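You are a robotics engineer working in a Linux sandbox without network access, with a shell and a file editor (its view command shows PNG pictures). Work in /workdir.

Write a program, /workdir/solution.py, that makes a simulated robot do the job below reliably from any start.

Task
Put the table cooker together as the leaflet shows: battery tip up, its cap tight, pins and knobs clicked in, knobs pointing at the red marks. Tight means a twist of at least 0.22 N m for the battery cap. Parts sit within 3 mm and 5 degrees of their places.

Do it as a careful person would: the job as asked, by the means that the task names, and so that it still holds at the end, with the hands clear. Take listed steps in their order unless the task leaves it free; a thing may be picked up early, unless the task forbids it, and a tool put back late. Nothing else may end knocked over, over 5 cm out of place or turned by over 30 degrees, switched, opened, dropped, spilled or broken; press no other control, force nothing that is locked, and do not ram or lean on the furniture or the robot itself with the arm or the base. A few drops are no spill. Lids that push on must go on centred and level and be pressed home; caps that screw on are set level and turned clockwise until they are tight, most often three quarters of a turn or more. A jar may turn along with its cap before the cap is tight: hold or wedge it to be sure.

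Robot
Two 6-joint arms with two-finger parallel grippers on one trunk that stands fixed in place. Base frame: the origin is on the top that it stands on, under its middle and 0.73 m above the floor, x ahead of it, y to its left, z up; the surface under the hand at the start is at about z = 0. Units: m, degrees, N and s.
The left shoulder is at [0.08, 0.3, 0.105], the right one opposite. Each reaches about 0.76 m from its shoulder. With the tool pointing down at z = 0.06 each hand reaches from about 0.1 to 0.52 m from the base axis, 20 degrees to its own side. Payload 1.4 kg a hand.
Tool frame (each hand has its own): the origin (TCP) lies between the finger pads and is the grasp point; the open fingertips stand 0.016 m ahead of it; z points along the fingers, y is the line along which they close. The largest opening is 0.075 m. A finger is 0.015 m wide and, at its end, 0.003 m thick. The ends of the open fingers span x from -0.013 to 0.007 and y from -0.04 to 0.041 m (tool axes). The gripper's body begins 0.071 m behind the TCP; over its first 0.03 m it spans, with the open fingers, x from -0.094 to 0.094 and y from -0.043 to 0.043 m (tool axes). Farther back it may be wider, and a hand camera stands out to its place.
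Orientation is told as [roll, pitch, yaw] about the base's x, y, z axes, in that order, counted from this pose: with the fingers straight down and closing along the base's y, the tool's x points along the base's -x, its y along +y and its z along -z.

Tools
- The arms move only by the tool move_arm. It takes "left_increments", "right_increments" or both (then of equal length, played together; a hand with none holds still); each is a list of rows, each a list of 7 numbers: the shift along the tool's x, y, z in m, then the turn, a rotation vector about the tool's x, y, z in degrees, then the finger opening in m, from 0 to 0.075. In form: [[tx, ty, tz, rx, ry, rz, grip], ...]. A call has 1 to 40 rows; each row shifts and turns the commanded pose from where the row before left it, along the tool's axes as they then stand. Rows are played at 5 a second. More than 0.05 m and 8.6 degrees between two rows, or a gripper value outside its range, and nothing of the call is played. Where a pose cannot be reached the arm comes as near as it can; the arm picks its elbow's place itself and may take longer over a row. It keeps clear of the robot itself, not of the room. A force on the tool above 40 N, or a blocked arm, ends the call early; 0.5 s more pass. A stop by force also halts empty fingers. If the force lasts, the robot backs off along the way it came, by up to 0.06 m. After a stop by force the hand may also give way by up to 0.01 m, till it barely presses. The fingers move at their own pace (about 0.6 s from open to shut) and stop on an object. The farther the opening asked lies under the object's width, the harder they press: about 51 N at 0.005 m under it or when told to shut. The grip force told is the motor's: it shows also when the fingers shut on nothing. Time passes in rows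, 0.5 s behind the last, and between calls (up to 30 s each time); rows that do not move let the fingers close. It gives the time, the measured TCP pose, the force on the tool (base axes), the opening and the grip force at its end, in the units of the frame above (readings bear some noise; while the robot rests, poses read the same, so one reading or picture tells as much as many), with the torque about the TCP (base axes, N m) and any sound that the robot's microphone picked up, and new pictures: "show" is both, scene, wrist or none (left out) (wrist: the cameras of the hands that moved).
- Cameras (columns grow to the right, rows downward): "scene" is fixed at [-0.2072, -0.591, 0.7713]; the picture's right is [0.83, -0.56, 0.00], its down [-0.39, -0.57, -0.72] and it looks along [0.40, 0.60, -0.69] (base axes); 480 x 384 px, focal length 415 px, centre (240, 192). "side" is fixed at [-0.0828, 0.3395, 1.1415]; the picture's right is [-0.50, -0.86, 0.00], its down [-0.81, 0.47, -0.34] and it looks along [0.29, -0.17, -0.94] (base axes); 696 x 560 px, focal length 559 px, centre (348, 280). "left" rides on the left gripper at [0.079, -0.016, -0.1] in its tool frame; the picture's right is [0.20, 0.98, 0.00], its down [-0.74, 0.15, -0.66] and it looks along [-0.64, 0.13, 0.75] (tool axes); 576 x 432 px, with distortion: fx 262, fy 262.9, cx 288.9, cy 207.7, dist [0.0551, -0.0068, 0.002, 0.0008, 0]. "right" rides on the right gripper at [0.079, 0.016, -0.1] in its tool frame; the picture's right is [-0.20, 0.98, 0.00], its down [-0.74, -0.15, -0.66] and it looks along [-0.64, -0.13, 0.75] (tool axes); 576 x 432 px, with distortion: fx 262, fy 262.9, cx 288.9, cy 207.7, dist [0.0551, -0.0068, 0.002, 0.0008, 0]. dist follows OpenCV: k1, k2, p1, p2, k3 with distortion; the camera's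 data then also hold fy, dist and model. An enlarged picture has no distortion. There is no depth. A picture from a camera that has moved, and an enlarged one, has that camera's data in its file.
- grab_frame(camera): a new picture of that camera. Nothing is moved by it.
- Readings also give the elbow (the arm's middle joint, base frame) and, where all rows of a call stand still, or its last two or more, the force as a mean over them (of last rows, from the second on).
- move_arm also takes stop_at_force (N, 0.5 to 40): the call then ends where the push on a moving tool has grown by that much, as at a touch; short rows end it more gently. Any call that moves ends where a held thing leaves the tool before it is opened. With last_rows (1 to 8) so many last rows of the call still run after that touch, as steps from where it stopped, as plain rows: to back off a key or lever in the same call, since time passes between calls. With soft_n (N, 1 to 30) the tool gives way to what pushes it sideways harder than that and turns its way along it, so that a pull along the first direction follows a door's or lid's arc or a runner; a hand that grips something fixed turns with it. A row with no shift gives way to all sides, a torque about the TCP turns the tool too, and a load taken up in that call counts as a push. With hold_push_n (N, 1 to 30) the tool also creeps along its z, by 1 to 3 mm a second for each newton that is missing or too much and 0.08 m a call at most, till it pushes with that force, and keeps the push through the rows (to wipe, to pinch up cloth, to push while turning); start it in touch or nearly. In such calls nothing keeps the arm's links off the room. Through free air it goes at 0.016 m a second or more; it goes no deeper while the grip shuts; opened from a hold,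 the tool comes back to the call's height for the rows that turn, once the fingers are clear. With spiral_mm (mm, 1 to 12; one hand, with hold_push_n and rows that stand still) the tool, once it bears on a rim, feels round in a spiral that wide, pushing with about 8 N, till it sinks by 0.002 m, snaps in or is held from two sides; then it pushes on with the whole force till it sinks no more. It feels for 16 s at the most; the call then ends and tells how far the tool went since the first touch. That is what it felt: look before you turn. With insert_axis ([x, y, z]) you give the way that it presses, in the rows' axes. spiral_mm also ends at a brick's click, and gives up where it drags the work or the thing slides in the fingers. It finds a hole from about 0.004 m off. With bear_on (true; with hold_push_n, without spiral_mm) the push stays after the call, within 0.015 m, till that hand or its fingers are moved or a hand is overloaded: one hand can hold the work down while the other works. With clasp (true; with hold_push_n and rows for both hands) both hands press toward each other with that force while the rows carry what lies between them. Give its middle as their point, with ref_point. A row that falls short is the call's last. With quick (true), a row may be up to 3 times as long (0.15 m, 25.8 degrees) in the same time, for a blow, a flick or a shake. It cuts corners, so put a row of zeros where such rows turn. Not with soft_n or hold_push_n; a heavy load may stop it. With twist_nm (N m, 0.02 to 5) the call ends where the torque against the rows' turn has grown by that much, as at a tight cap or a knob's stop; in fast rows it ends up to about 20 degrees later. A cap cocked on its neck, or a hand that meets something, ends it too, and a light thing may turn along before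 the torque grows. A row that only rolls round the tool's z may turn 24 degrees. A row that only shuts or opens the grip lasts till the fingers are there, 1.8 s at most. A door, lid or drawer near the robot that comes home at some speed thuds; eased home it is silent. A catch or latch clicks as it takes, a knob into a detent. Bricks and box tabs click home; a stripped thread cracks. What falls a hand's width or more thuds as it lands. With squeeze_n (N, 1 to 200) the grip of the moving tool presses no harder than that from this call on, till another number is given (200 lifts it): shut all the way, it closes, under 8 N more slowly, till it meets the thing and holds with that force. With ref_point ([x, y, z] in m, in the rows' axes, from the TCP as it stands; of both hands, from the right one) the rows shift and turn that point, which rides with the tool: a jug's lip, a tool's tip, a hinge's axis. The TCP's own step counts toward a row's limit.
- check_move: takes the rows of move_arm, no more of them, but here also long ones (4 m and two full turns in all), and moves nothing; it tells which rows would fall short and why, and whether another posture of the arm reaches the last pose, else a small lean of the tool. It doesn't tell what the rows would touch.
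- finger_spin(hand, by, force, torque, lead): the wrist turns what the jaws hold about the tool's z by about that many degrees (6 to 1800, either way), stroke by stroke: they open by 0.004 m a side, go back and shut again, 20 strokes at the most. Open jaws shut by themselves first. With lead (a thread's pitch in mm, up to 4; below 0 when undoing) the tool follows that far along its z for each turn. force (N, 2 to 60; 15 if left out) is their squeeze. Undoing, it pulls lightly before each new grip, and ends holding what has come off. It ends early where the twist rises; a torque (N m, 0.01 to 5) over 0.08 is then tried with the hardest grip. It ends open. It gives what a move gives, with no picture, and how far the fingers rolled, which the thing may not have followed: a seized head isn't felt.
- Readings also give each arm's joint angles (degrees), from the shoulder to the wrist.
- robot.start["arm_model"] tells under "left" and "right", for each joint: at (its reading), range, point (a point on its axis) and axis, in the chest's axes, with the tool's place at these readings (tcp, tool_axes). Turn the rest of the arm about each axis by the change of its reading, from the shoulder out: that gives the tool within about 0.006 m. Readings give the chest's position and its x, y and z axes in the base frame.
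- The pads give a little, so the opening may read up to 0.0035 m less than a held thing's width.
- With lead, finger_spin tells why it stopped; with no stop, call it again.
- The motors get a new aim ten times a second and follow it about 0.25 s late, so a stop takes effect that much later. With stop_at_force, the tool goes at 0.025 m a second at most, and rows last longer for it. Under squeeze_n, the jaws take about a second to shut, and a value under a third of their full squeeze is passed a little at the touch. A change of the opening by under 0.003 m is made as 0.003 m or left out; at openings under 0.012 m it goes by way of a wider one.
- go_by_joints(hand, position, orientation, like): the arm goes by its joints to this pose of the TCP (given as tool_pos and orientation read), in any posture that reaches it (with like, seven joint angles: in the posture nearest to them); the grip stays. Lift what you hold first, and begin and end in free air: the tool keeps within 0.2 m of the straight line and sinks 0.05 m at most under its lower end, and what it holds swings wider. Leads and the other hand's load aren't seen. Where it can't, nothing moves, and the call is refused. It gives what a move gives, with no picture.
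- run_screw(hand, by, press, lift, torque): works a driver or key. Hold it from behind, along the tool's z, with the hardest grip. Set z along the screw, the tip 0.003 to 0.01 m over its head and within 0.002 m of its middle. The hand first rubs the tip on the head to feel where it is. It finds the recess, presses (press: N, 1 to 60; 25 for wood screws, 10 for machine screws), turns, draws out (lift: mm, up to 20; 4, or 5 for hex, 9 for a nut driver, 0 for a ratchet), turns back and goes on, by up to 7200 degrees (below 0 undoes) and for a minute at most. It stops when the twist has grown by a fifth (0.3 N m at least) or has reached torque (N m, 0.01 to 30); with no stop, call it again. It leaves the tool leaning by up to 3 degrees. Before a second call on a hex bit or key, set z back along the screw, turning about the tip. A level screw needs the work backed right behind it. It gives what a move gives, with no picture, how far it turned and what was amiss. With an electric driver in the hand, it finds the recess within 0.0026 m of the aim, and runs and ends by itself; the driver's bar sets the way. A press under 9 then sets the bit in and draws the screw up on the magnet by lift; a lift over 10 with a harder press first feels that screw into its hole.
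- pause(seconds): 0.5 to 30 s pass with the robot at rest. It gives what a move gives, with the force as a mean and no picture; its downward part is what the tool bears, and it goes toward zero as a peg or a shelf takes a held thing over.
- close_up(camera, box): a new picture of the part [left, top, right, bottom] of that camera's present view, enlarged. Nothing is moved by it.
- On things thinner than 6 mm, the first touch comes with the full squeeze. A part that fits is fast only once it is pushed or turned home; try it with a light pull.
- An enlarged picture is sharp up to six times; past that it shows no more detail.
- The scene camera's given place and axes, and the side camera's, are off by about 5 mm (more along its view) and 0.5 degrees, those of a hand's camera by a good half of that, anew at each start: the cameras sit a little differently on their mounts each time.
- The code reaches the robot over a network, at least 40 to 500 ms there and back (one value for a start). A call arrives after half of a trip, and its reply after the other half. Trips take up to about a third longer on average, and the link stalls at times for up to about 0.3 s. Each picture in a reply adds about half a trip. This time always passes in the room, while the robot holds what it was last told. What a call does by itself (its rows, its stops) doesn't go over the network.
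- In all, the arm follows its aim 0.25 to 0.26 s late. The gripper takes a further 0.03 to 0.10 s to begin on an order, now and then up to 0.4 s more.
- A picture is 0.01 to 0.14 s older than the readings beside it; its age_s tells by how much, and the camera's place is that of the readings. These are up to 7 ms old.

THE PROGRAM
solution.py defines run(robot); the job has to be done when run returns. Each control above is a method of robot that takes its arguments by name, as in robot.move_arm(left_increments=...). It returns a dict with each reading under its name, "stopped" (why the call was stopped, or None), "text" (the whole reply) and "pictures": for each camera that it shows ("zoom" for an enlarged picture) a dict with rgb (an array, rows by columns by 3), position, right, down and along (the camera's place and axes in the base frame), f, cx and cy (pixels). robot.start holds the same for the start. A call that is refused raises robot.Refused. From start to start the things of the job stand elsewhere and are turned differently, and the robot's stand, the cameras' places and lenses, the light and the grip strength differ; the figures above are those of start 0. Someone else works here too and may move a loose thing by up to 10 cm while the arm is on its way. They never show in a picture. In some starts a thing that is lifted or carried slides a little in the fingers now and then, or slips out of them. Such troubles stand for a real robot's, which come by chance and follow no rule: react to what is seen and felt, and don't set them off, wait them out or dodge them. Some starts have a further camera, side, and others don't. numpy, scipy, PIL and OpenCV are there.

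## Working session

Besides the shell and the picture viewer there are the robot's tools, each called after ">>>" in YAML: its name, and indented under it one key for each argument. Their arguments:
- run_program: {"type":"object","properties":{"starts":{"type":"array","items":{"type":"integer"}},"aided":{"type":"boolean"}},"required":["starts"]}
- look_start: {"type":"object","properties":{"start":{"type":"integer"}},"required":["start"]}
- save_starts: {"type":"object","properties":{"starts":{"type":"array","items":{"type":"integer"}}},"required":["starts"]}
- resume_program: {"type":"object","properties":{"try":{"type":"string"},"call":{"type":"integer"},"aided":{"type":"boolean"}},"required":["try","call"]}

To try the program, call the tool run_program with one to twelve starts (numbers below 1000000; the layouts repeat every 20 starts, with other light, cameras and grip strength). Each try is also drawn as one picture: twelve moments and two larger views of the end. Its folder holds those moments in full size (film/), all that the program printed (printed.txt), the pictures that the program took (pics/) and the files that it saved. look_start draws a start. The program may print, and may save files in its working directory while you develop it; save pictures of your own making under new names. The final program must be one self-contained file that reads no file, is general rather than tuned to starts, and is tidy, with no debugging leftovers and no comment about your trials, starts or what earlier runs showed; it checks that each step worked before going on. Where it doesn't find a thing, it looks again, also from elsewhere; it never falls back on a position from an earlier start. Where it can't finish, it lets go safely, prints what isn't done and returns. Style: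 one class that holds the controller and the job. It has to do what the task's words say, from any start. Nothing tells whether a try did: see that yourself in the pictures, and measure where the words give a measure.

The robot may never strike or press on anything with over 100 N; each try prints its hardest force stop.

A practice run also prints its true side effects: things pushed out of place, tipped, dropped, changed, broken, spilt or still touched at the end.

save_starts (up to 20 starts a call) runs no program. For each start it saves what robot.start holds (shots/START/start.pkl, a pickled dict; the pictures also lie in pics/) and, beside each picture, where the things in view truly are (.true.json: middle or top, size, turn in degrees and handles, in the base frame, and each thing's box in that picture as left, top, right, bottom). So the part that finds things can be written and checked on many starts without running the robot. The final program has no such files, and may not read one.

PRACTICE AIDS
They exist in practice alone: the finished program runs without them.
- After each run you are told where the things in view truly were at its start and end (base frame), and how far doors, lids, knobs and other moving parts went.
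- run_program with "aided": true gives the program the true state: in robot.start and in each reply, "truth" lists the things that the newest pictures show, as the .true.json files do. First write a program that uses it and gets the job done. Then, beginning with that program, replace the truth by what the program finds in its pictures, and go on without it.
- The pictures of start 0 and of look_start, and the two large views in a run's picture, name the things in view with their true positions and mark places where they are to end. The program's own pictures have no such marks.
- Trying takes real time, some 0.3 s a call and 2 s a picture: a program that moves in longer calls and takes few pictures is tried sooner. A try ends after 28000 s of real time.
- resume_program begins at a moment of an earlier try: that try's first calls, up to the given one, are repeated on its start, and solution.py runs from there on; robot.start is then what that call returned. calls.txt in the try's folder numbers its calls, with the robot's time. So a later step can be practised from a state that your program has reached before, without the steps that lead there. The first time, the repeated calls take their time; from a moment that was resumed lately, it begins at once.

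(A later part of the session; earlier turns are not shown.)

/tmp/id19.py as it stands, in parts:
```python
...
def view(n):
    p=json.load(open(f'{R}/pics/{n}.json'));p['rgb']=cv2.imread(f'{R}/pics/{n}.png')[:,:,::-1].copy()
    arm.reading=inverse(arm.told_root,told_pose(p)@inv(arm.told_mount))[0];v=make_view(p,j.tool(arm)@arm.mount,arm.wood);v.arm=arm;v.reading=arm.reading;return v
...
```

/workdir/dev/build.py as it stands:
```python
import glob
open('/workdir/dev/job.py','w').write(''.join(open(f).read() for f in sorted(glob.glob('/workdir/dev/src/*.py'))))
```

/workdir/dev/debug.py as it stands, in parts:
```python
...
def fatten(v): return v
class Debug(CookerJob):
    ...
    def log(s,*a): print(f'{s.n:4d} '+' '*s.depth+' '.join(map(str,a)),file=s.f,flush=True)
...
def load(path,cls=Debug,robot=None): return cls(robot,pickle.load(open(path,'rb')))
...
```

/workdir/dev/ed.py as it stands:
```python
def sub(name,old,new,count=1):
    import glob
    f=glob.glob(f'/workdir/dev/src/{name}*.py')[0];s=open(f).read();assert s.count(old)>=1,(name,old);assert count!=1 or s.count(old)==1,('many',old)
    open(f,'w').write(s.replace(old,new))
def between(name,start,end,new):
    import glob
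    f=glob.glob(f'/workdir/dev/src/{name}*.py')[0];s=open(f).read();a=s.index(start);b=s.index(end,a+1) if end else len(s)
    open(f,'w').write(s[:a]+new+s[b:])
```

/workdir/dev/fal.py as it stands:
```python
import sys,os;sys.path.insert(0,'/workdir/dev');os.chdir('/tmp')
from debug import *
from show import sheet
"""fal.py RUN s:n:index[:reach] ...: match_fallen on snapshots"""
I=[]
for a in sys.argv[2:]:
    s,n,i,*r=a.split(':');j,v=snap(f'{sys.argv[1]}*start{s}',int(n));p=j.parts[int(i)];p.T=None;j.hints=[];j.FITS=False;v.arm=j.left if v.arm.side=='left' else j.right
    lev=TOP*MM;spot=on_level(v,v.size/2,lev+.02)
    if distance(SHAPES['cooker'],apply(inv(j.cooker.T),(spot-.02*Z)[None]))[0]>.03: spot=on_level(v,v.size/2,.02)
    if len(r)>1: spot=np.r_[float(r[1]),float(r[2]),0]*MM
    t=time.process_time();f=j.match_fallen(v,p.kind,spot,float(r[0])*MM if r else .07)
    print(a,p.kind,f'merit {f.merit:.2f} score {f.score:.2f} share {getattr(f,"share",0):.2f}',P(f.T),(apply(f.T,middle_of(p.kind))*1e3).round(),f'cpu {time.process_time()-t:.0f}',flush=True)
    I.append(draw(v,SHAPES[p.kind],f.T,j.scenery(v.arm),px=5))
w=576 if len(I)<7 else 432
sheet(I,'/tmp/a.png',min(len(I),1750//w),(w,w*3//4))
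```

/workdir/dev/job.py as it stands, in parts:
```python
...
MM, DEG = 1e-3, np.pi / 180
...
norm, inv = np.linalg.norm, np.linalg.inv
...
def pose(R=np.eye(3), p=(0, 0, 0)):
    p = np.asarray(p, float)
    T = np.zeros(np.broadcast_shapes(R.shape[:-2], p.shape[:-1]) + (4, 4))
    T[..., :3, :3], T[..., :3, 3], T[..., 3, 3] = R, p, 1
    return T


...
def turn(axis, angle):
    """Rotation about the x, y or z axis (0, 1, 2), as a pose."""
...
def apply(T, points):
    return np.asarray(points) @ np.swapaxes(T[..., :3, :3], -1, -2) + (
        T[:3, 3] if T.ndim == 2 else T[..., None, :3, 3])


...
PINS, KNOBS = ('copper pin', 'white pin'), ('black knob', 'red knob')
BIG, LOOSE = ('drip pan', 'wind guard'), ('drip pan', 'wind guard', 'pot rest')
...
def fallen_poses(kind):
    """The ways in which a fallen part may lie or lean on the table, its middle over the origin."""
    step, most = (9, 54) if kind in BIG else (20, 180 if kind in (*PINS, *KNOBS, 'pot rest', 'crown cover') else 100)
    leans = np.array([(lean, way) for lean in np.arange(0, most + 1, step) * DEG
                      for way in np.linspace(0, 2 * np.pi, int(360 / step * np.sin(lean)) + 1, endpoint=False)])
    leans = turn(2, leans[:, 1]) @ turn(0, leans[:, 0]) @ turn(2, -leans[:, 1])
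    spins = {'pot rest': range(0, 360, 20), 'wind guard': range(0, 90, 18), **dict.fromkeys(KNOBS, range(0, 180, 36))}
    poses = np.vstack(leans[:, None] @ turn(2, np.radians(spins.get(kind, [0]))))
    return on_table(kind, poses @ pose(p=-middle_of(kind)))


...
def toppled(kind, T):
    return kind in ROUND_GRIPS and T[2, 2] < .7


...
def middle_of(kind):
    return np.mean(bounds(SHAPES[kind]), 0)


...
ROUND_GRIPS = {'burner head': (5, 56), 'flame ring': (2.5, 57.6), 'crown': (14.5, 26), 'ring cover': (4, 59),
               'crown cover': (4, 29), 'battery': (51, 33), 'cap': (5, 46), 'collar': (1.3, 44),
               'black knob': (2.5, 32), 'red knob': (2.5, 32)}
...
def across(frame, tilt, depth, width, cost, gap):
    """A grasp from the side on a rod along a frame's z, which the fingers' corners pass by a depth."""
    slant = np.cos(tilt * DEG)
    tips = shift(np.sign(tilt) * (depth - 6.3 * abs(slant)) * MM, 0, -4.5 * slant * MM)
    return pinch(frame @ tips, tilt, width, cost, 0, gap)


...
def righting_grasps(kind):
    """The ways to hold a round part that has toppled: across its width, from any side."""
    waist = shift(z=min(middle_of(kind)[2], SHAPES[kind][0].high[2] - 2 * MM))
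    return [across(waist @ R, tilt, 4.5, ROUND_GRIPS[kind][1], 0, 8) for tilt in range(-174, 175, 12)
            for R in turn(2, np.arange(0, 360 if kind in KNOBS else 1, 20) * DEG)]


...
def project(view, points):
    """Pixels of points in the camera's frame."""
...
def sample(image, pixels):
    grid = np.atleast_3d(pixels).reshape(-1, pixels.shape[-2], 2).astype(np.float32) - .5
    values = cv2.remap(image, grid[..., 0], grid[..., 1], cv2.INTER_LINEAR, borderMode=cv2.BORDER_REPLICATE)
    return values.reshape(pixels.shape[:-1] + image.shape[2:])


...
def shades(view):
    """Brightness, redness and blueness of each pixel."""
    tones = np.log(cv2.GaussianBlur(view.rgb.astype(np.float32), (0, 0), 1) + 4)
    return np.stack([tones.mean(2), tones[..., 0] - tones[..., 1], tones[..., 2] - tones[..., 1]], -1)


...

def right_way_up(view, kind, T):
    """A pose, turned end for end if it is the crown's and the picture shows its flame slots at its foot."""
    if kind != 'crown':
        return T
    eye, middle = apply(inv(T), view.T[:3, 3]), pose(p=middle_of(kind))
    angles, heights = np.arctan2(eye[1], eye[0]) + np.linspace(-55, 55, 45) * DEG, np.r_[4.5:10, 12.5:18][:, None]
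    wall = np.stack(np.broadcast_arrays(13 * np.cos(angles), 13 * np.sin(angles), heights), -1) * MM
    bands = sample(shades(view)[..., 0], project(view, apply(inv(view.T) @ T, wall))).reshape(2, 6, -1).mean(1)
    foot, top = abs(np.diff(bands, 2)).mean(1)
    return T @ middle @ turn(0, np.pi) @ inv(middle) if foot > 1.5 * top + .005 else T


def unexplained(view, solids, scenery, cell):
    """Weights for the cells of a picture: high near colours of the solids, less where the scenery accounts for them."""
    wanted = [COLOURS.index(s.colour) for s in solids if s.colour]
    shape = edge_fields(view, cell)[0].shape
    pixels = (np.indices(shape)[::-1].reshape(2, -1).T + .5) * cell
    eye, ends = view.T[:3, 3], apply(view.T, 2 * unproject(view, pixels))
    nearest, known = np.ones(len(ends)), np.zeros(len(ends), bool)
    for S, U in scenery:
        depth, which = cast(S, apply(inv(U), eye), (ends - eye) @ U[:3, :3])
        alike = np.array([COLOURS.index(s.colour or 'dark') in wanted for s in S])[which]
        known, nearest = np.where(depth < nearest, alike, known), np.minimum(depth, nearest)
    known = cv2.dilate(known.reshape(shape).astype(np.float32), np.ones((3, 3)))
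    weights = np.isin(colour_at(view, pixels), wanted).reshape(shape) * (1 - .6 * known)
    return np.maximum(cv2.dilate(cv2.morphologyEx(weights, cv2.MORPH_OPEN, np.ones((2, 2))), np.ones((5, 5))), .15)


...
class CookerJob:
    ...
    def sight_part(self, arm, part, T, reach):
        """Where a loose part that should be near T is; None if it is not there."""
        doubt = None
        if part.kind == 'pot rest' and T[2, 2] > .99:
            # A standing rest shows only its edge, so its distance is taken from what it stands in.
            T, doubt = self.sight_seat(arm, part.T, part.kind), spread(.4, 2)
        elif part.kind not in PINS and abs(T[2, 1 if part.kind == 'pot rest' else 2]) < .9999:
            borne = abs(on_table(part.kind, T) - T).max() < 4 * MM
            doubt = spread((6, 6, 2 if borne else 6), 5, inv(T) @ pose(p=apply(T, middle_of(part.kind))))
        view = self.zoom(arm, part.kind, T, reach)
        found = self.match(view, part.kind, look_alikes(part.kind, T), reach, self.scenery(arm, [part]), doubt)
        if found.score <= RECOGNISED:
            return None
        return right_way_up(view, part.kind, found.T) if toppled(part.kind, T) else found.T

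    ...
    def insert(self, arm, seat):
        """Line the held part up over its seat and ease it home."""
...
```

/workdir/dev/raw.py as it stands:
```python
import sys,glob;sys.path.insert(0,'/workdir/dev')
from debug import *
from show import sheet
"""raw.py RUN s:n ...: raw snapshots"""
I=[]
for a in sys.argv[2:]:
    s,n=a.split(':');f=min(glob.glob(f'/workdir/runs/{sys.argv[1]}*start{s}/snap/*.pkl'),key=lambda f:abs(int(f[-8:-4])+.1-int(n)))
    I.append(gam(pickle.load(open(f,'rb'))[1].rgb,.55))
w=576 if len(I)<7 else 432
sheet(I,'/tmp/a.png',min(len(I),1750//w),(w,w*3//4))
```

View /tmp/a.png

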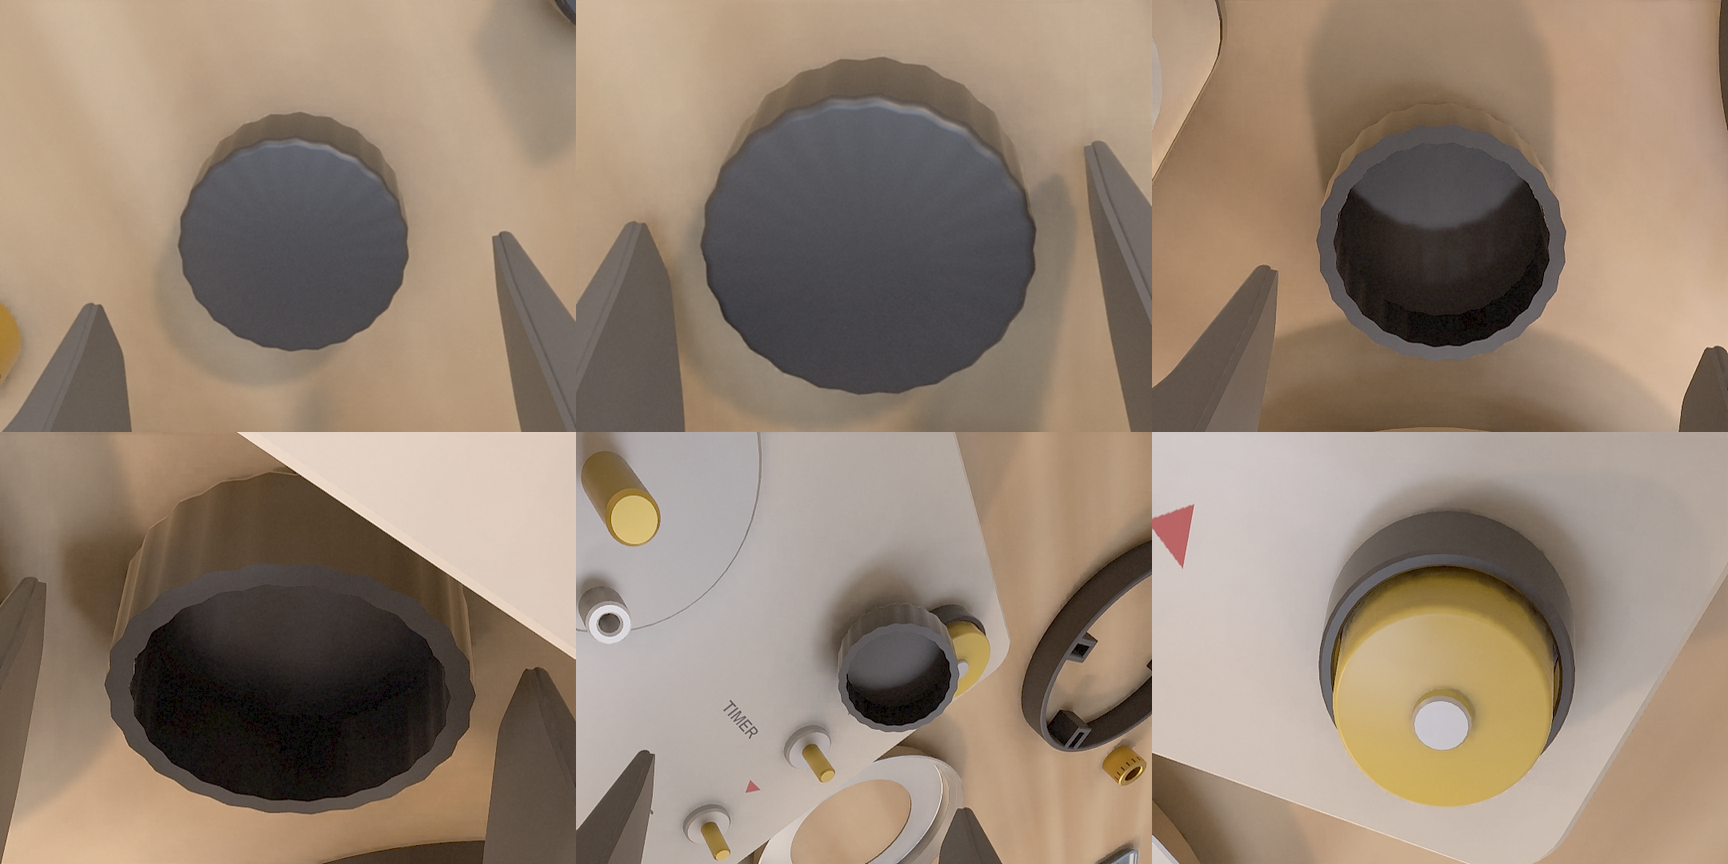

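```bash
cd /workdir/dev; cat > t11.py <<'EOF'
import sys,os,glob,re;sys.path.insert(0,'/workdir/dev');os.chdir('/tmp')
from debug import *
def contrast(view,T):
    eye=apply(inv(T),view.T[:3,3]);top=eye[2]>9*MM
    a=np.linspace(0,2*np.pi,48);r=np.array([[21.3],[17.5]])
    face=np.stack(np.broadcast_arrays(r*np.cos(a),r*np.sin(a),18*top),-1)*MM
    rim,inner=sample(shades(view)[...,0],project(view,apply(inv(view.T)@T,face)))
    return np.median(rim-inner),np.degrees(np.arcsin(abs(eye[2]-top*.018)/norm(eye)))
t0=time.time()
for d in ['/workdir/runs/026_start163']+sorted(glob.glob('/workdir/runs/025_start*')):
    L=open(d+'/log.txt').read();out=[]
    for m in list(re.finditer(r'match (?:fallen )?cap v(\d+) merit (\S+) score (\S+) \[(\S+) (\S+) (\S+) yaw (\S+) tilt (\S+)\]',L))[:(40 if '163' in d else 3)]:
        n=int(m[1]);f=d+f'/snap/{n:04d}.pkl'
        if not os.path.exists(f) or float(m[8])>5: continue
        v=pickle.load(open(f,'rb'))[1];fatten(v)
        T=pose(p=np.array([float(m[k]) for k in (4,5,6)])*MM)
        out.append('%d:%.2f(%.0f)'%(n,*contrast(v,T)))
    print(d[-8:],*out,flush=True)
    if time.time()-t0>90: break
EOF
timeout 115 python t11.py; grep -nE "PLAN|match fallen|! advance|CHECKPOINT|STOPPED" ../runs/026_start170/log.txt | cut -c1-200 | tail -32
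```

```text
start163 336:1.32(41) 350:1.05(46) 354:0.98(43) 365:1.00(43) 369:1.03(37)
start143
start146 819:0.13(30) 823:0.10(33)
start148
start149
start150
start151
start152
start154
start155
start157
start158
start159
415: 423    match fallen burner head v423 merit 0.37 score 0.43 [340.9 224.3 95.0 yaw -36.3 tilt 66.8] cpu 6
420: 427    match fallen burner head v427 merit 0.34 score 0.50 [412.7 244.1 84.8 yaw 2.4 tilt 24.7] cpu 6
425: 434    match fallen burner head v434 merit 0.50 score 0.54 [330.5 430.9 19.7 yaw 49.7 tilt 135.5] cpu 7
426: 440    match fallen burner head v440 merit 0.00 score 0.00 [0.0 0.0 0.0 yaw 0.0 tilt 0.0] cpu 4
427: 441    match fallen burner head v441 merit 0.26 score 0.43 [247.6 123.1 76.7 yaw 128.1 tilt 111.0] cpu 6
430: 447    match fallen burner head v447 merit 0.26 score 0.30 [-37.7 260.0 24.4 yaw -2.4 tilt 118.5] cpu 5
431: 448    match fallen burner head v448 merit 0.36 score 0.40 [320.0 418.3 19.7 yaw -3.9 tilt 135.3] cpu 6
433: 453    match fallen burner head v453 merit 0.19 score 0.31 [113.0 -59.4 17.4 yaw -14.8 tilt 50.1] cpu 6
438: 457    match fallen burner head v457 merit 0.46 score 0.55 [384.3 197.0 88.0 yaw -36.3 tilt 70.5] cpu 4
444: 461    match fallen burner head v461 merit 0.49 score 0.68 [534.6 202.8 62.6 yaw -59.2 tilt 77.3] cpu 5
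449: 467    match fallen burner head v467 merit 0.26 score 0.33 [328.2 434.3 26.3 yaw 78.1 tilt 100.1] cpu 8
450: 472    match fallen burner head v472 merit 0.24 score 0.38 [108.2 -43.3 37.3 yaw -67.1 tilt 104.4] cpu 6
453: 478    match fallen burner head v478 merit 0.48 score 0.57 [325.5 430.9 18.7 yaw -29.2 tilt 104.1] cpu 7
455: 487    match fallen burner head v487 merit 0.16 score 0.43 [456.5 -263.6 46.8 yaw -107.6 tilt 97.3] cpu 5
456: 497    match fallen burner head v497 merit 0.51 score 0.61 [325.7 430.3 18.5 yaw -15.1 tilt 100.5] cpu 7
457: 498    match fallen burner head v498 merit 0.49 score 0.60 [325.8 430.2 18.5 yaw -17.9 tilt 100.5] cpu 7
458: 504    match fallen burner head v504 merit 0.10 score 0.14 [184.4 -250.0 25.7 yaw -17.9 tilt 59.7] cpu 6
463: 515    match fallen burner head v515 merit 0.00 score 0.00 [0.0 0.0 0.0 yaw 0.0 tilt 0.0] cpu 2
464: 516    match fallen burner head v516 merit 0.47 score 0.54 [327.0 434.3 23.3 yaw -120.6 tilt 125.1] cpu 8
465: 517    match fallen burner head v517 merit 0.11 score 0.15 [296.2 557.2 72.9 yaw -13.1 tilt 88.2] cpu 8
466: 518    match fallen burner head v518 merit 0.20 score 0.38 [259.3 555.2 28.8 yaw 0.5 tilt 59.9] cpu 8
469: 525    match fallen burner head v525 merit 0.55 score 0.61 [330.2 433.9 18.8 yaw 105.9 tilt 149.3] cpu 8
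471: 525   PLAN burner head  left final=False c22.8 t-126 [330.2 433.9 27.2 yaw 140.4 tilt 149.3] -> [209.7 -117.4 28.0 yaw 105.0 tilt 90.0] cpu 51
482: 533    match fallen burner head v533 merit 0.43 score 0.52 [321.1 435.0 23.7 yaw 155.8 tilt 97.0] cpu 8
487: 537    match fallen burner head v537 merit 0.40 score 0.52 [306.3 421.3 28.5 yaw 125.4 tilt 91.4] cpu 8
492: 543    match fallen burner head v543 merit 0.92 score 0.93 [330.7 433.1 21.0 yaw 165.9 tilt 179.8] cpu 9
497: 543   PLAN burner head  left final=False c24.5 t-138 [330.7 433.1 20.1 yaw -154.1 tilt 179.8] -> [267.1 -152.9 28.0 yaw -18.4 tilt 90.0] cpu 43
511: 553    STOPPED stopped in row 7 (left hand): the held thing left the tool; the commanded pose is now the measured one
515: 554  ! advance: RuntimeError('the burner head is not in the hand as it should be')
522: 563    match fallen burner head v563 merit 0.48 score 0.58 [319.9 426.3 20.8 yaw -24.9 tilt 87.5] cpu 8
527: 567    match fallen burner head v567 merit 0.45 score 0.57 [318.5 428.6 23.3 yaw -57.2 tilt 82.2] cpu 8
531: 568  ! advance: Quit('real time limit')
```

```bash
cd /workdir/dev; grep -E "cap" ../runs/025_start143/log.txt | head -8 | cut -c1-200; sed -n 497,516p ../runs/026_start170/log.txt | cut -c1-200; python raw.py 026 170:543 170:547 170:551 170:554 170:563 170:567
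```

```text
 129 FOUND cap[415.1 -251.9 0.0 yaw -0.0 tilt 0.0]
 672 > fit_part cap[415.1 -251.9 0.0 yaw -0.0 tilt 0.0] 
 672  > advance cap[415.1 -251.9 0.0 yaw -0.0 tilt 0.0] 
 672   PLAN cap  right final=True c0.5 t-10 [415.1 -251.9 0.0 yaw 80.0 tilt 0.0] -> [359.2 37.9 64.0 yaw 163.8 tilt 0.0] cpu 0
 675     > sight_part right cap[415.1 -251.9 0.0 yaw -0.0 tilt 0.0] [415.1 -251.9 0.0 yaw -0.0 tilt 0.0] 0.022 
 676      match cap v676 merit 0.71 score 0.74
 679     > sight_part right cap[415.1 -251.9 0.0 yaw -0.0 tilt 0.0] [412.6 -251.7 -0.2 yaw -0.0 tilt 0.6] 0.008 
 680      match cap v680 merit 0.75 score 0.78
 543   PLAN burner head  left final=False c24.5 t-138 [330.7 433.1 20.1 yaw -154.1 tilt 179.8] -> [267.1 -152.9 28.0 yaw -18.4 tilt 90.0] cpu 43
 543   > pick  
 543    > approach  
 546     > sight_part left burner head[330.7 433.1 20.1 yaw 165.9 tilt 179.8] [330.7 433.1 20.1 yaw 165.9 tilt 179.8] 0.022 
 547      match burner head v547 merit 0.68 score 0.79
 547     < sight_part [329.8 435.6 20.7 yaw 165.9 tilt 179.4] cpu 0.2
 548     settle x1 [-1.3 -0.2 -0.8  0.1 -0.2  0. ] sag [-0.04 -0.36 -0.17  0.03  0.01  0.05]
 549     settle x1 [-0.1  0.8  0.7 -0.1  0.  -0.2] sag [ 0.07 -0.23 -0.18 -0.08  0.03  0.01]
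 549     > sight_part left burner head[330.7 433.1 20.1 yaw 165.9 tilt 179.8] [329.8 435.6 20.7 yaw 165.9 tilt 179.4] 0.008 
 550      match burner head v550 merit 0.77 score 0.87
 550     < sight_part [330.9 435.5 20.5 yaw 165.9 tilt 179.4] cpu 0.4
 551     settle x1 [-0.1  0.   0.3  0.  -0.1  0. ] sag [ 0.08 -0.2  -0.16 -0.18  0.05  0.03]
 551    < approach [330.9 435.5 20.5 yaw 165.9 tilt 179.4] cpu 0.7
 552    grip 0.0 53.5 59.1
 553    STOPPED stopped in row 7 (left hand): the held thing left the tool; the commanded pose is now the measured one
 554    match burner head v554 merit 0.21 score 0.28
 554    match burner head v554 merit 0.27 score 0.36
 554   ! pick: RuntimeError('the burner head is not in the hand as it should be')
 554  ! advance: RuntimeError('the burner head is not in the hand as it should be')
 554  > recover  
```

View /tmp/a.png

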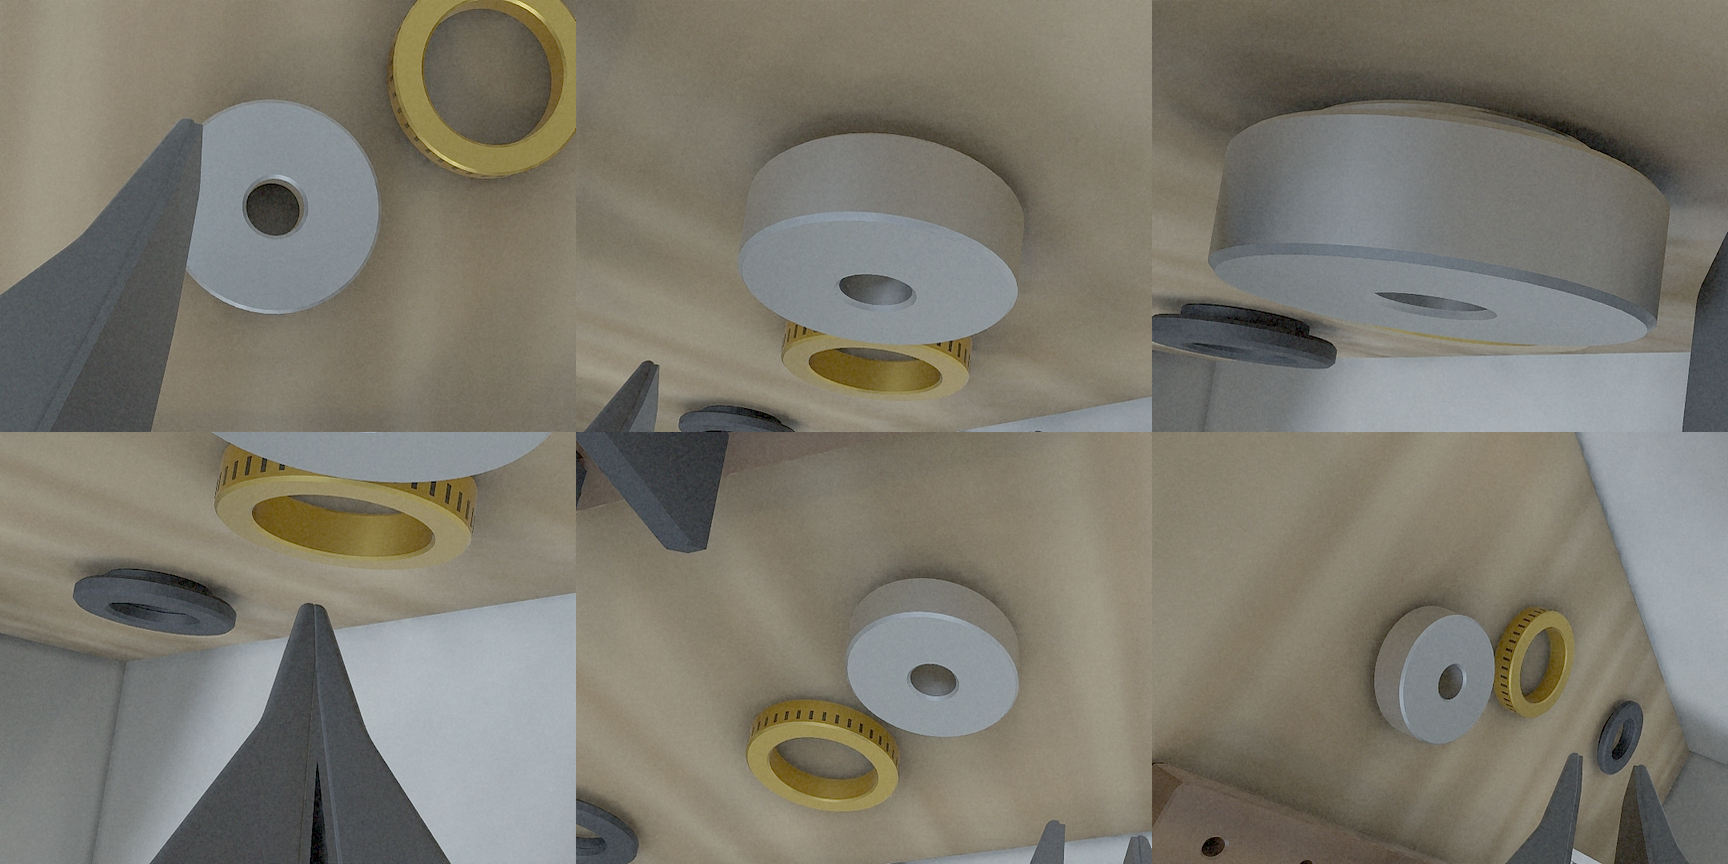

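```bash
cd /workdir/dev; python - <<'EOF'
from ed import *
between('5','def right_way_up(view, kind, T):','def unexplained(','''def shade_rings(view, T, radii, heights, angles):
    """The brightness along circles about the axis of a part at T; radii and heights are in mm."""
    radii, heights = np.c_[radii], np.c_[heights]
    rings = np.stack(np.broadcast_arrays(radii * np.cos(angles), radii * np.sin(angles), heights), -1) * MM
    return sample(shades(view)[..., 0], project(view, apply(inv(view.T) @ T, rings)))


def right_way_up(view, kind, T):
    """A pose, turned end for end if the crown shows its flame slots at its foot, or the cap its hollow on top."""
    middle = pose(p=middle_of(kind))
    x, y, z = apply(inv(T @ middle), view.T[:3, 3])
    wrong = False
    if kind == 'crown':
        angles = np.arctan2(y, x) + np.linspace(-55, 55, 45) * DEG
        bands = shade_rings(view, T, [13], np.r_[4.5:10, 12.5:18], angles).reshape(2, 6, -1).mean(1)
        foot, top = abs(np.diff(bands, 2)).mean(1)
        wrong = foot > 1.5 * top + .005
    elif kind == 'cap' and abs(z) > .4 * np.hypot(x, y):
        rim, within = shade_rings(view, T, [21.3, 17], [18 * (z > 0)], np.linspace(0, 2 * np.pi, 48))
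        wrong = (np.median(rim - within) > .4) == (z > 0)
    return T @ middle @ turn(0, np.pi) @ inv(middle) if wrong else T


''')
sub('9b',"return right_way_up(view, part.kind, found.T) if toppled(part.kind, T) else found.T",
 "return right_way_up(view, part.kind, found.T) if toppled(part.kind, T) or part.kind == 'cap' else found.T")
sub('3',"""    step, most = (9, 54) if kind in BIG else (20, 180 if kind in (*PINS, *KNOBS, 'pot rest', 'crown cover') else 100)
""","""    step, most = (9, 54) if kind in BIG else (20, 100 if kind in ('flame ring', 'crown', 'cap', 'collar') else 180)
""")
sub('3',"""    return [across(waist @ R, tilt, 4.5, ROUND_GRIPS[kind][1], 0, 8) for tilt in range(-174, 175, 12)
""","""    width = ROUND_GRIPS[kind][1]
    return [across(waist @ R, tilt, 2.5 + width / 10, width, 0, 8) for tilt in range(-174, 175, 12)
""")
EOF
python build.py && python lint.py; grep -n "def right_way_up" -B8 -A3 job.py | head -5
cat > t11.py <<'EOF'
import sys,os,glob,re;sys.path.insert(0,'/workdir/dev');os.chdir('/tmp')
from debug import *
t0=time.time()
for d in ['/workdir/runs/026_start163']+sorted(glob.glob('/workdir/runs/025_start*')):
    L=open(d+'/log.txt').read();out=[]
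    for m in list(re.finditer(r'match cap v(\d+) merit (\S+) score (\S+)\n.*?< sight_part \[(\S+) (\S+) (\S+) yaw (\S+) tilt (\S+)\]',L))[:(40 if '163' in d else 4)]:
        n=int(m[1]);f=d+f'/snap/{n:04d}.pkl'
        if not os.path.exists(f) or float(m[8])>5: continue
        v=pickle.load(open(f,'rb'))[1];fatten(v)
        T=pose(p=np.array([float(m[k]) for k in (4,5,6)])*MM)
        rim,within=shade_rings(v,T,[21.3,17],[18],np.linspace(0,2*np.pi,48))
        out.append('%d:%.2f(%d)'%(n,np.median(rim-within),right_way_up(v,'cap',T)[2,2]))
    print(d[-8:],*out,flush=True)
EOF
timeout 100 python t11.py; python raw.py 026 165:313 165:325 165:340 165:360 169:426 169:440
```

```text
2643 lines
982-
983-def shade_rings(view, T, radii, heights, angles):
984-    """The brightness along circles about the axis of a part at T; radii and heights are in mm."""
985-    radii, heights = np.c_[radii], np.c_[heights]
986-    rings = np.stack(np.broadcast_arrays(radii * np.cos(angles), radii * np.sin(angles), heights), -1) * MM
start163 316:0.00(1) 319:-0.00(1) 373:1.09(-1) 378:1.45(-1) 436:0.87(-1) 439:0.80(-1) 498:0.94(-1) 501:1.15(-1)
start143 676:0.05(1) 680:-0.00(1)
start146 827:0.03(1) 831:-0.07(1)
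start148 377:0.08(1) 388:0.09(1) 402:0.08(1) 413:0.08(1)
start149 775:0.04(1) 779:0.02(1)
start150 720:-0.07(1) 724:-0.13(1)
start151 865:-0.01(1) 869:0.02(1)
start152 758:0.03(1) 762:0.05(1)
start154 695:0.01(1) 699:0.02(1)
start155 848:-0.01(1) 852:0.01(1)
start157
start158 536:0.06(1) 799:-0.01(1) 803:0.02(1)
start159 816:0.02(1) 820:0.02(1)
```

View /tmp/a.png

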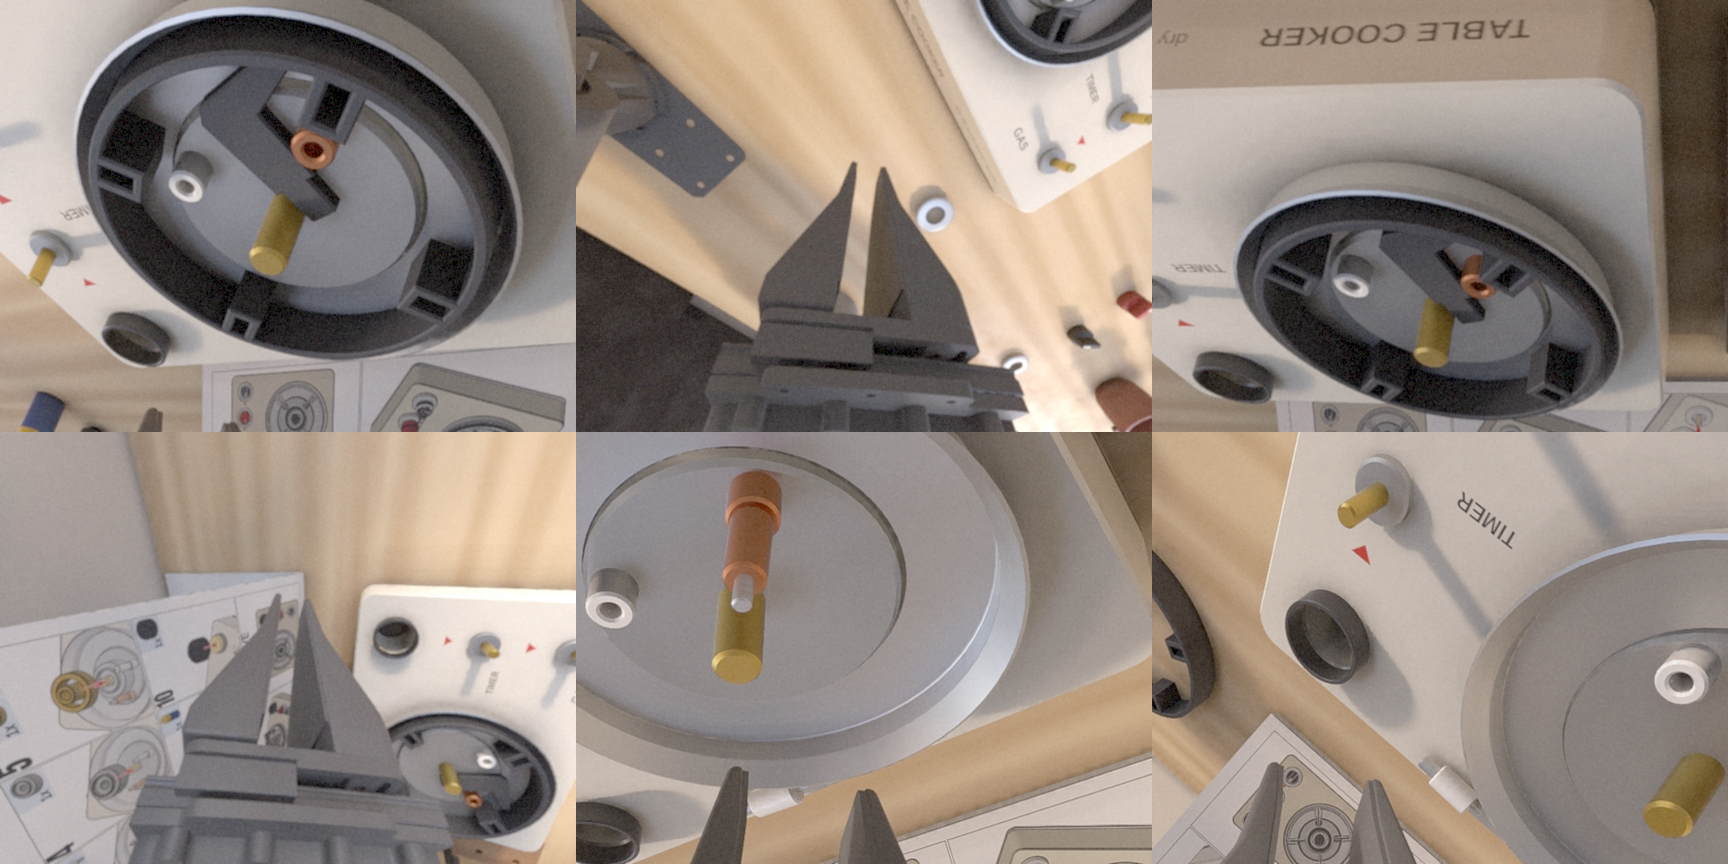

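```bash
cd /workdir/dev; ls ../runs/026_start169/snap | tr '\n' ' ' | cut -c1-900 | tr ' ' '\n' | awk -F. '$1>415 && $1<480' | tr '\n' ' '; grep -E "match (fallen )?white" ../runs/026_start169/log.txt | awk '$1>415 && $1<500' | cut -c1-150; grep -E "match (fallen )?pot" ../runs/026_start165/log.txt | awk '$1>305 && $1<385' | cut -c1-150; timeout 100 python fal.py 026 165:313:9:40:342:190 169:440:2:40:389:119
```

```text
0416.pkl 0417.pkl 0418.pkl 0422.pkl 0426.pkl 0430.pkl 0434.pkl 0438.pkl 0442.pkl 0443.pkl 0444.pkl 0448.pkl 0452.pkl 0453.pkl 0454.pkl 0458.pkl 0462.pkl 0466.pkl 0470.pkl 0474.pkl 0478.pkl  416    match white pin v416 merit 0.20 score 0.47
 417    match fallen white pin v417 merit 0.27 score 0.37 [196.4 13.0 53.3 yaw 104.5 tilt 109.2] cpu 4
 418    match fallen white pin v418 merit 0.14 score 0.23 [59.0 63.1 29.4 yaw -1.1 tilt 120.3] cpu 5
 422    match fallen white pin v422 merit 0.00 score 0.00 [0.0 0.0 0.0 yaw 0.0 tilt 0.0] cpu 5
 426    match fallen white pin v426 merit 0.22 score 0.48 [297.9 192.3 72.5 yaw 3.9 tilt 38.6] cpu 4
 430    match white pin v430 merit 0.45 score 0.60
 430    match fallen white pin v430 merit 0.28 score 0.37 [231.8 179.1 64.1 yaw -94.3 tilt 90.8] cpu 5
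 434    match white pin v434 merit 0.48 score 0.53
 434    match fallen white pin v434 merit 0.41 score 0.47 [279.2 154.9 68.1 yaw -15.1 tilt 64.7] cpu 5
 438    match fallen white pin v438 merit 0.00 score 0.00 [0.0 0.0 0.0 yaw 0.0 tilt 0.0] cpu 5
 443    match white pin v443 merit 0.14 score 0.36
 444    match fallen white pin v444 merit 0.43 score 0.45 [162.8 321.5 14.8 yaw -15.3 tilt 54.2] cpu 5
 453    match white pin v453 merit 0.17 score 0.28
 454    match fallen white pin v454 merit 0.26 score 0.40 [236.7 -11.8 17.4 yaw 53.1 tilt 65.3] cpu 4
 462    match fallen white pin v462 merit 0.06 score 0.47 [398.5 263.4 62.5 yaw 7.6 tilt 28.7] cpu 5
 466    match fallen white pin v466 merit 0.38 score 0.40 [299.1 243.9 102.1 yaw -133.9 tilt 134.4] cpu 5
 470    match fallen white pin v470 merit 0.39 score 0.43 [318.0 91.2 103.5 yaw 128.5 tilt 156.5] cpu 3
 474    match fallen white pin v474 merit 0.00 score 0.00 [0.0 0.0 0.0 yaw 0.0 tilt 0.0] cpu 5
 489    match white pin v489 merit 0.13 score 0.18
 490    match fallen white pin v490 merit 0.15 score 0.22 [60.8 40.2 45.3 yaw -68.4 tilt 161.8] cpu 4
 495    match fallen white pin v495 merit 0.26 score 0.49 [623.4 559.4 23.1 yaw -9.2 tilt 47.2] cpu 5
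 313    match pot rest v313 merit 0.43 score 0.48
 313    match fallen pot rest v313 merit 0.44 score 0.46 [367.3 252.3 89.4 yaw -101.0 tilt 84.6] cpu 12
 317    match pot rest v317 merit 0.51 score 0.51
 317    match fallen pot rest v317 merit 0.48 score 0.51 [360.7 250.3 84.9 yaw -106.5 tilt 76.8] cpu 11
 326    match fallen pot rest v326 merit 0.20 score 0.41 [157.4 55.8 21.1 yaw 1.9 tilt 109.8] cpu 10
 330    match pot rest v330 merit 0.43 score 0.48
 330    match fallen pot rest v330 merit 0.45 score 0.49 [419.2 220.4 81.5 yaw -146.1 tilt 86.4] cpu 9
 334    match pot rest v334 merit 0.48 score 0.54
 334    match fallen pot rest v334 merit 0.49 score 0.52 [304.2 224.1 84.1 yaw -9.7 tilt 69.3] cpu 11
 338    match pot rest v338 merit 0.53 score 0.54
 338    match fallen pot rest v338 merit 0.52 score 0.57 [304.0 213.0 58.0 yaw 2.6 tilt 50.6] cpu 13
 342    match pot rest v342 merit 0.45 score 0.48
 342    match fallen pot rest v342 merit 0.49 score 0.53 [407.0 202.9 80.4 yaw -106.5 tilt 54.1] cpu 12
 346    match pot rest v346 merit 0.39 score 0.47
 346    match fallen pot rest v346 merit 0.55 score 0.56 [395.6 159.6 90.9 yaw 68.6 tilt 83.9] cpu 13
 367    match pot rest v367 merit 0.43 score 0.46
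 367    match fallen pot rest v367 merit 0.50 score 0.52 [418.1 194.2 73.6 yaw -122.2 tilt 62.0] cpu 12
 371    match fallen pot rest v371 merit 0.54 score 0.58 [293.0 223.3 70.6 yaw -2.3 tilt 50.0] cpu 12
 375    match fallen pot rest v375 merit 0.56 score 0.58 [295.9 161.7 71.2 yaw -8.9 tilt 36.5] cpu 11
 379    match pot rest v379 merit 0.35 score 0.47
 379    match fallen pot rest v379 merit 0.00 score 0.00 [0.0 0.0 0.0 yaw 0.0 tilt 0.0] cpu 9
 384    match fallen pot rest v384 merit 0.21 score 0.38 [181.0 31.2 2.5 yaw 99.4 tilt 42.7] cpu 7
165:313:9:40:342:190 pot rest merit 0.72 score 0.79 share 0.52 [373.4 183.5 61.7 yaw 101.5 tilt 90.3] [344. 187.  62.] cpu 10Traceback (most recent call last):
  File "/workdir/dev/fal.py", line 7, in <module>
    s,n,i,*r=a.split(':');j,v=snap(f'{sys.argv[1]}*start{s}',int(n));p=j.parts[int(i)];p.T=None;j.hints=[];j.FITS=False;v.arm=j.left if v.arm.side=='left' else j.right
                              ~~~~^^^^^^^^^^^^^^^^^^^^^^^^^^^^^^^^^^
  File "/workdir/dev/debug.py", line 93, in snap
    st,v=pickle.load(open(glob.glob(f'/workdir/runs/{run}')[0]+f'/snap/{n:04d}.pkl','rb'));j=cls(None,st);fatten(v);j.picture=lambda arm,points=None:v;return j,v
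                     ~~~~^^^^^^^^^^^^^^^^^^^^^^^^^^^^^^^^^^^^^^^^^^^^^^^^^^^^^^^^^^^^^^^^
FileNotFoundError: [Errno 2] No such file or directory: '/workdir/runs/026_start169/snap/0440.pkl'
```

```bash
cd /workdir/dev; sed -n '/^def edge_fields/,/^def nudge/p' src/4_vision.py | head -70; grep -n "^def " src/2_solids.py src/4_vision.py; sed -n '/^def outline/,/^def /p' src/2_solids.py; sed -n '/def scenery/,/^    def /p' src/6_class.py src/7_survey.py
```

```text
def edge_fields(view, cell):
    """For each cell of the picture: twice the direction of its edge as cosine and sine, and its strength."""
    if ('fields', cell) not in view.blurred:
        small = cv2.resize(smoothed(view, .6 * cell), None, fx=1 / cell, fy=1 / cell, interpolation=cv2.INTER_AREA)
        gx, gy = cv2.Sobel(small, -1, 1, 0) / 8, cv2.Sobel(small, -1, 0, 1) / 8
        xx, yy, xy = (gx * gx).sum(2), (gy * gy).sum(2), (gx * gy).sum(2)
        view.blurred['fields', cell] = [g / (xx + yy + .02 ** 2) for g in (xx - yy, 2 * xy, .3 * (xx + yy))]
    return view.blurred['fields', cell]


def slide(view, solids, T, reach, scenery=(), cell=3, count=1, weights=1):
    """The best (score, pose) pairs among sideways shifts of up to reach pixels; the cells may have weights."""
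    edges = model_edges(view, solids, T, scenery, 2 * cell, -reach // 2)
    if len(edges.pixels) < 12:
        return []
    r = int(reach / cell) + 1
    fields = [np.pad(field * weights, 2 * r + 2) for field in edge_fields(view, cell)]
    scores = np.zeros((2 * r + 1, 2 * r + 1), np.float32)
    for (u, v), (a, b) in zip((edges.pixels / cell).astype(int) + r + 2, edges.normals.tolist()):
        window = np.s_[v:v + 2 * r + 1, u:u + 2 * r + 1]
        scores += fields[0][window] * (a * a - b * b) + fields[1][window] * (2 * a * b) + fields[2][window]
    peaks = np.argwhere(scores == cv2.dilate(scores, np.ones((5, 5))))
    middle, found = edges.pixels.mean(0), []
    for v, u in peaks[np.argsort(-scores[tuple(peaks.T)])[:count]]:
        rays = unproject(view, np.array([middle, middle + cell * np.array([u - r, v - r])]))
        slid = view.T @ swing(*rays) @ inv(view.T) @ T
        found.append((scores[v, u] / len(edges.pixels) * edges.share ** .35, slid))
    return found

src/2_solids.py:3:def turned(profile, colour, at=(0, 0), smooth=()):
src/2_solids.py:11:def tube(inner, outer, bottom, top, chamfer=0, inner_chamfer=0, foot_chamfer=0):
src/2_solids.py:18:def block(points, colour=None, creases=True):
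src/2_solids.py:32:def keep_edges(solid, which):
src/2_solids.py:36:def joined(first, second):
src/2_solids.py:44:def patch(corners, z, colour=None):
src/2_solids.py:51:def box(xs, ys, zs, chamfer=0):
src/2_solids.py:57:def slab(xs, ys, zs, radius, bevel):
src/2_solids.py:66:def plate(polygon, half_thickness, chamfer):
src/2_solids.py:77:def moved(solids, T):
src/2_solids.py:92:def bounds(solids):
src/2_solids.py:96:def box_distance(low, high, points):
src/2_solids.py:100:def distance(solids, points):
src/2_solids.py:122:def cast(solids, origins, rays, near=0.):
src/2_solids.py:145:def profile_hits(V, origins, rays):
src/2_solids.py:165:def in_sight(scenery, points, eye):
src/2_solids.py:175:def outline(solids, eye, step):
src/4_vision.py:3:def told_pose(picture):
src/4_vision.py:8:def make_view(picture, T, wood=None):
src/4_vision.py:16:def project(view, points):
src/4_vision.py:28:def unproject(view, pixels):
src/4_vision.py:37:def inside(view, pixels, border=0):
src/4_vision.py:41:def sample(image, pixels):
src/4_vision.py:47:def on_level(view, pixels, z):
src/4_vision.py:53:def smoothed(view, sigma):
src/4_vision.py:59:def model_edges(view, solids, T, scenery, spacing, border=4):
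src/4_vision.py:79:def picture_edges(view, edges, width):
src/4_vision.py:94:def rival_edges(edges, spacing):
src/4_vision.py:104:def fit(view, solids, T, prior, doubt, scenery=(), widths=(8, 5, 3, 2, 1.3, 1), spacing=6):
src/4_vision.py:125:def edge_fields(view, cell):
src/4_vision.py:135:def slide(view, solids, T, reach, scenery=(), cell=3, count=1, weights=1):
def outline(solids, eye, step):
    """Points, tangents and edge numbers along the edges that face the eye."""
    pieces = []

    def add_line(a, b):
        count = int(norm(b - a) / step + .5)
        t = (np.arange(count)[:, None] + .5) / max(count, 1)
        pieces.append((a + t * (b - a), np.tile((b - a) / norm(b - a), (count, 1))))

    for s in solids:
        if s.profile is None:
            front, back = [((eye - s.edges[:, 0]) * s.edges[:, j]).sum(1) > 0 for j in (2, 3)]
            for a, b, _, _ in s.edges[(front ^ back) | (front & s.sharp)]:
                add_line(a, b)
            continue
        c, D = eye - s.at, np.roll(s.profile, -1, 0) - s.profile
        N = D[:, ::-1] * [1, -1]
        for i, (r, z) in enumerate(s.profile):
            if r > 0:
                angles = np.linspace(0, 2 * np.pi, max(int(2 * np.pi * r / step), 12), endpoint=False)
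                U = np.c_[np.cos(angles), np.sin(angles), 0 * angles]
                front, back = [n[0] * (U @ c - r) + n[1] * (c[2] - z) > 0 for n in (N[i - 1], N[i])]
                U = U[front ^ back if i in s.smooth else front | back]
                pieces.append((s.at + U * r + z * Z, np.cross(Z, U)))
            if abs(D[i, 1]) > 1.2 * MM and 2 * r + D[i, 0] > 0:
                grazing = (r - N[i, 1] * (c[2] - z) / N[i, 0]) / (norm(c[:2]) + 1e-9)
                for sign in (1, -1) if abs(grazing) < 1 else ():
                    a = np.arctan2(c[1], c[0]) + sign * np.arccos(grazing)
                    B = np.array([[np.cos(a), np.sin(a), 0], Z])
                    add_line(s.at + s.profile[i] @ B, s.at + (s.profile[i] + D[i]) @ B)
    points, tangents = map(np.vstack, zip(*pieces))
    return points, tangents, np.repeat(np.arange(len(pieces)), [len(p) for p, _ in pieces])


    def scenery(self, arm, skip=()):
        """Solids and poses of the things, the hand and what it holds."""
        tool = self.tool(arm)
        found = [(SHAPES[thing.kind], thing.T) for thing in self.things(skip)]
        found.append((finger_shapes(self.opening(arm)) + [PALM], tool))
        if arm.part and without([arm.part], skip):
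            found.append((SHAPES[arm.part.kind], tool @ arm.hold))
        return found

    def arm_balls(self, arm, q=None):
```

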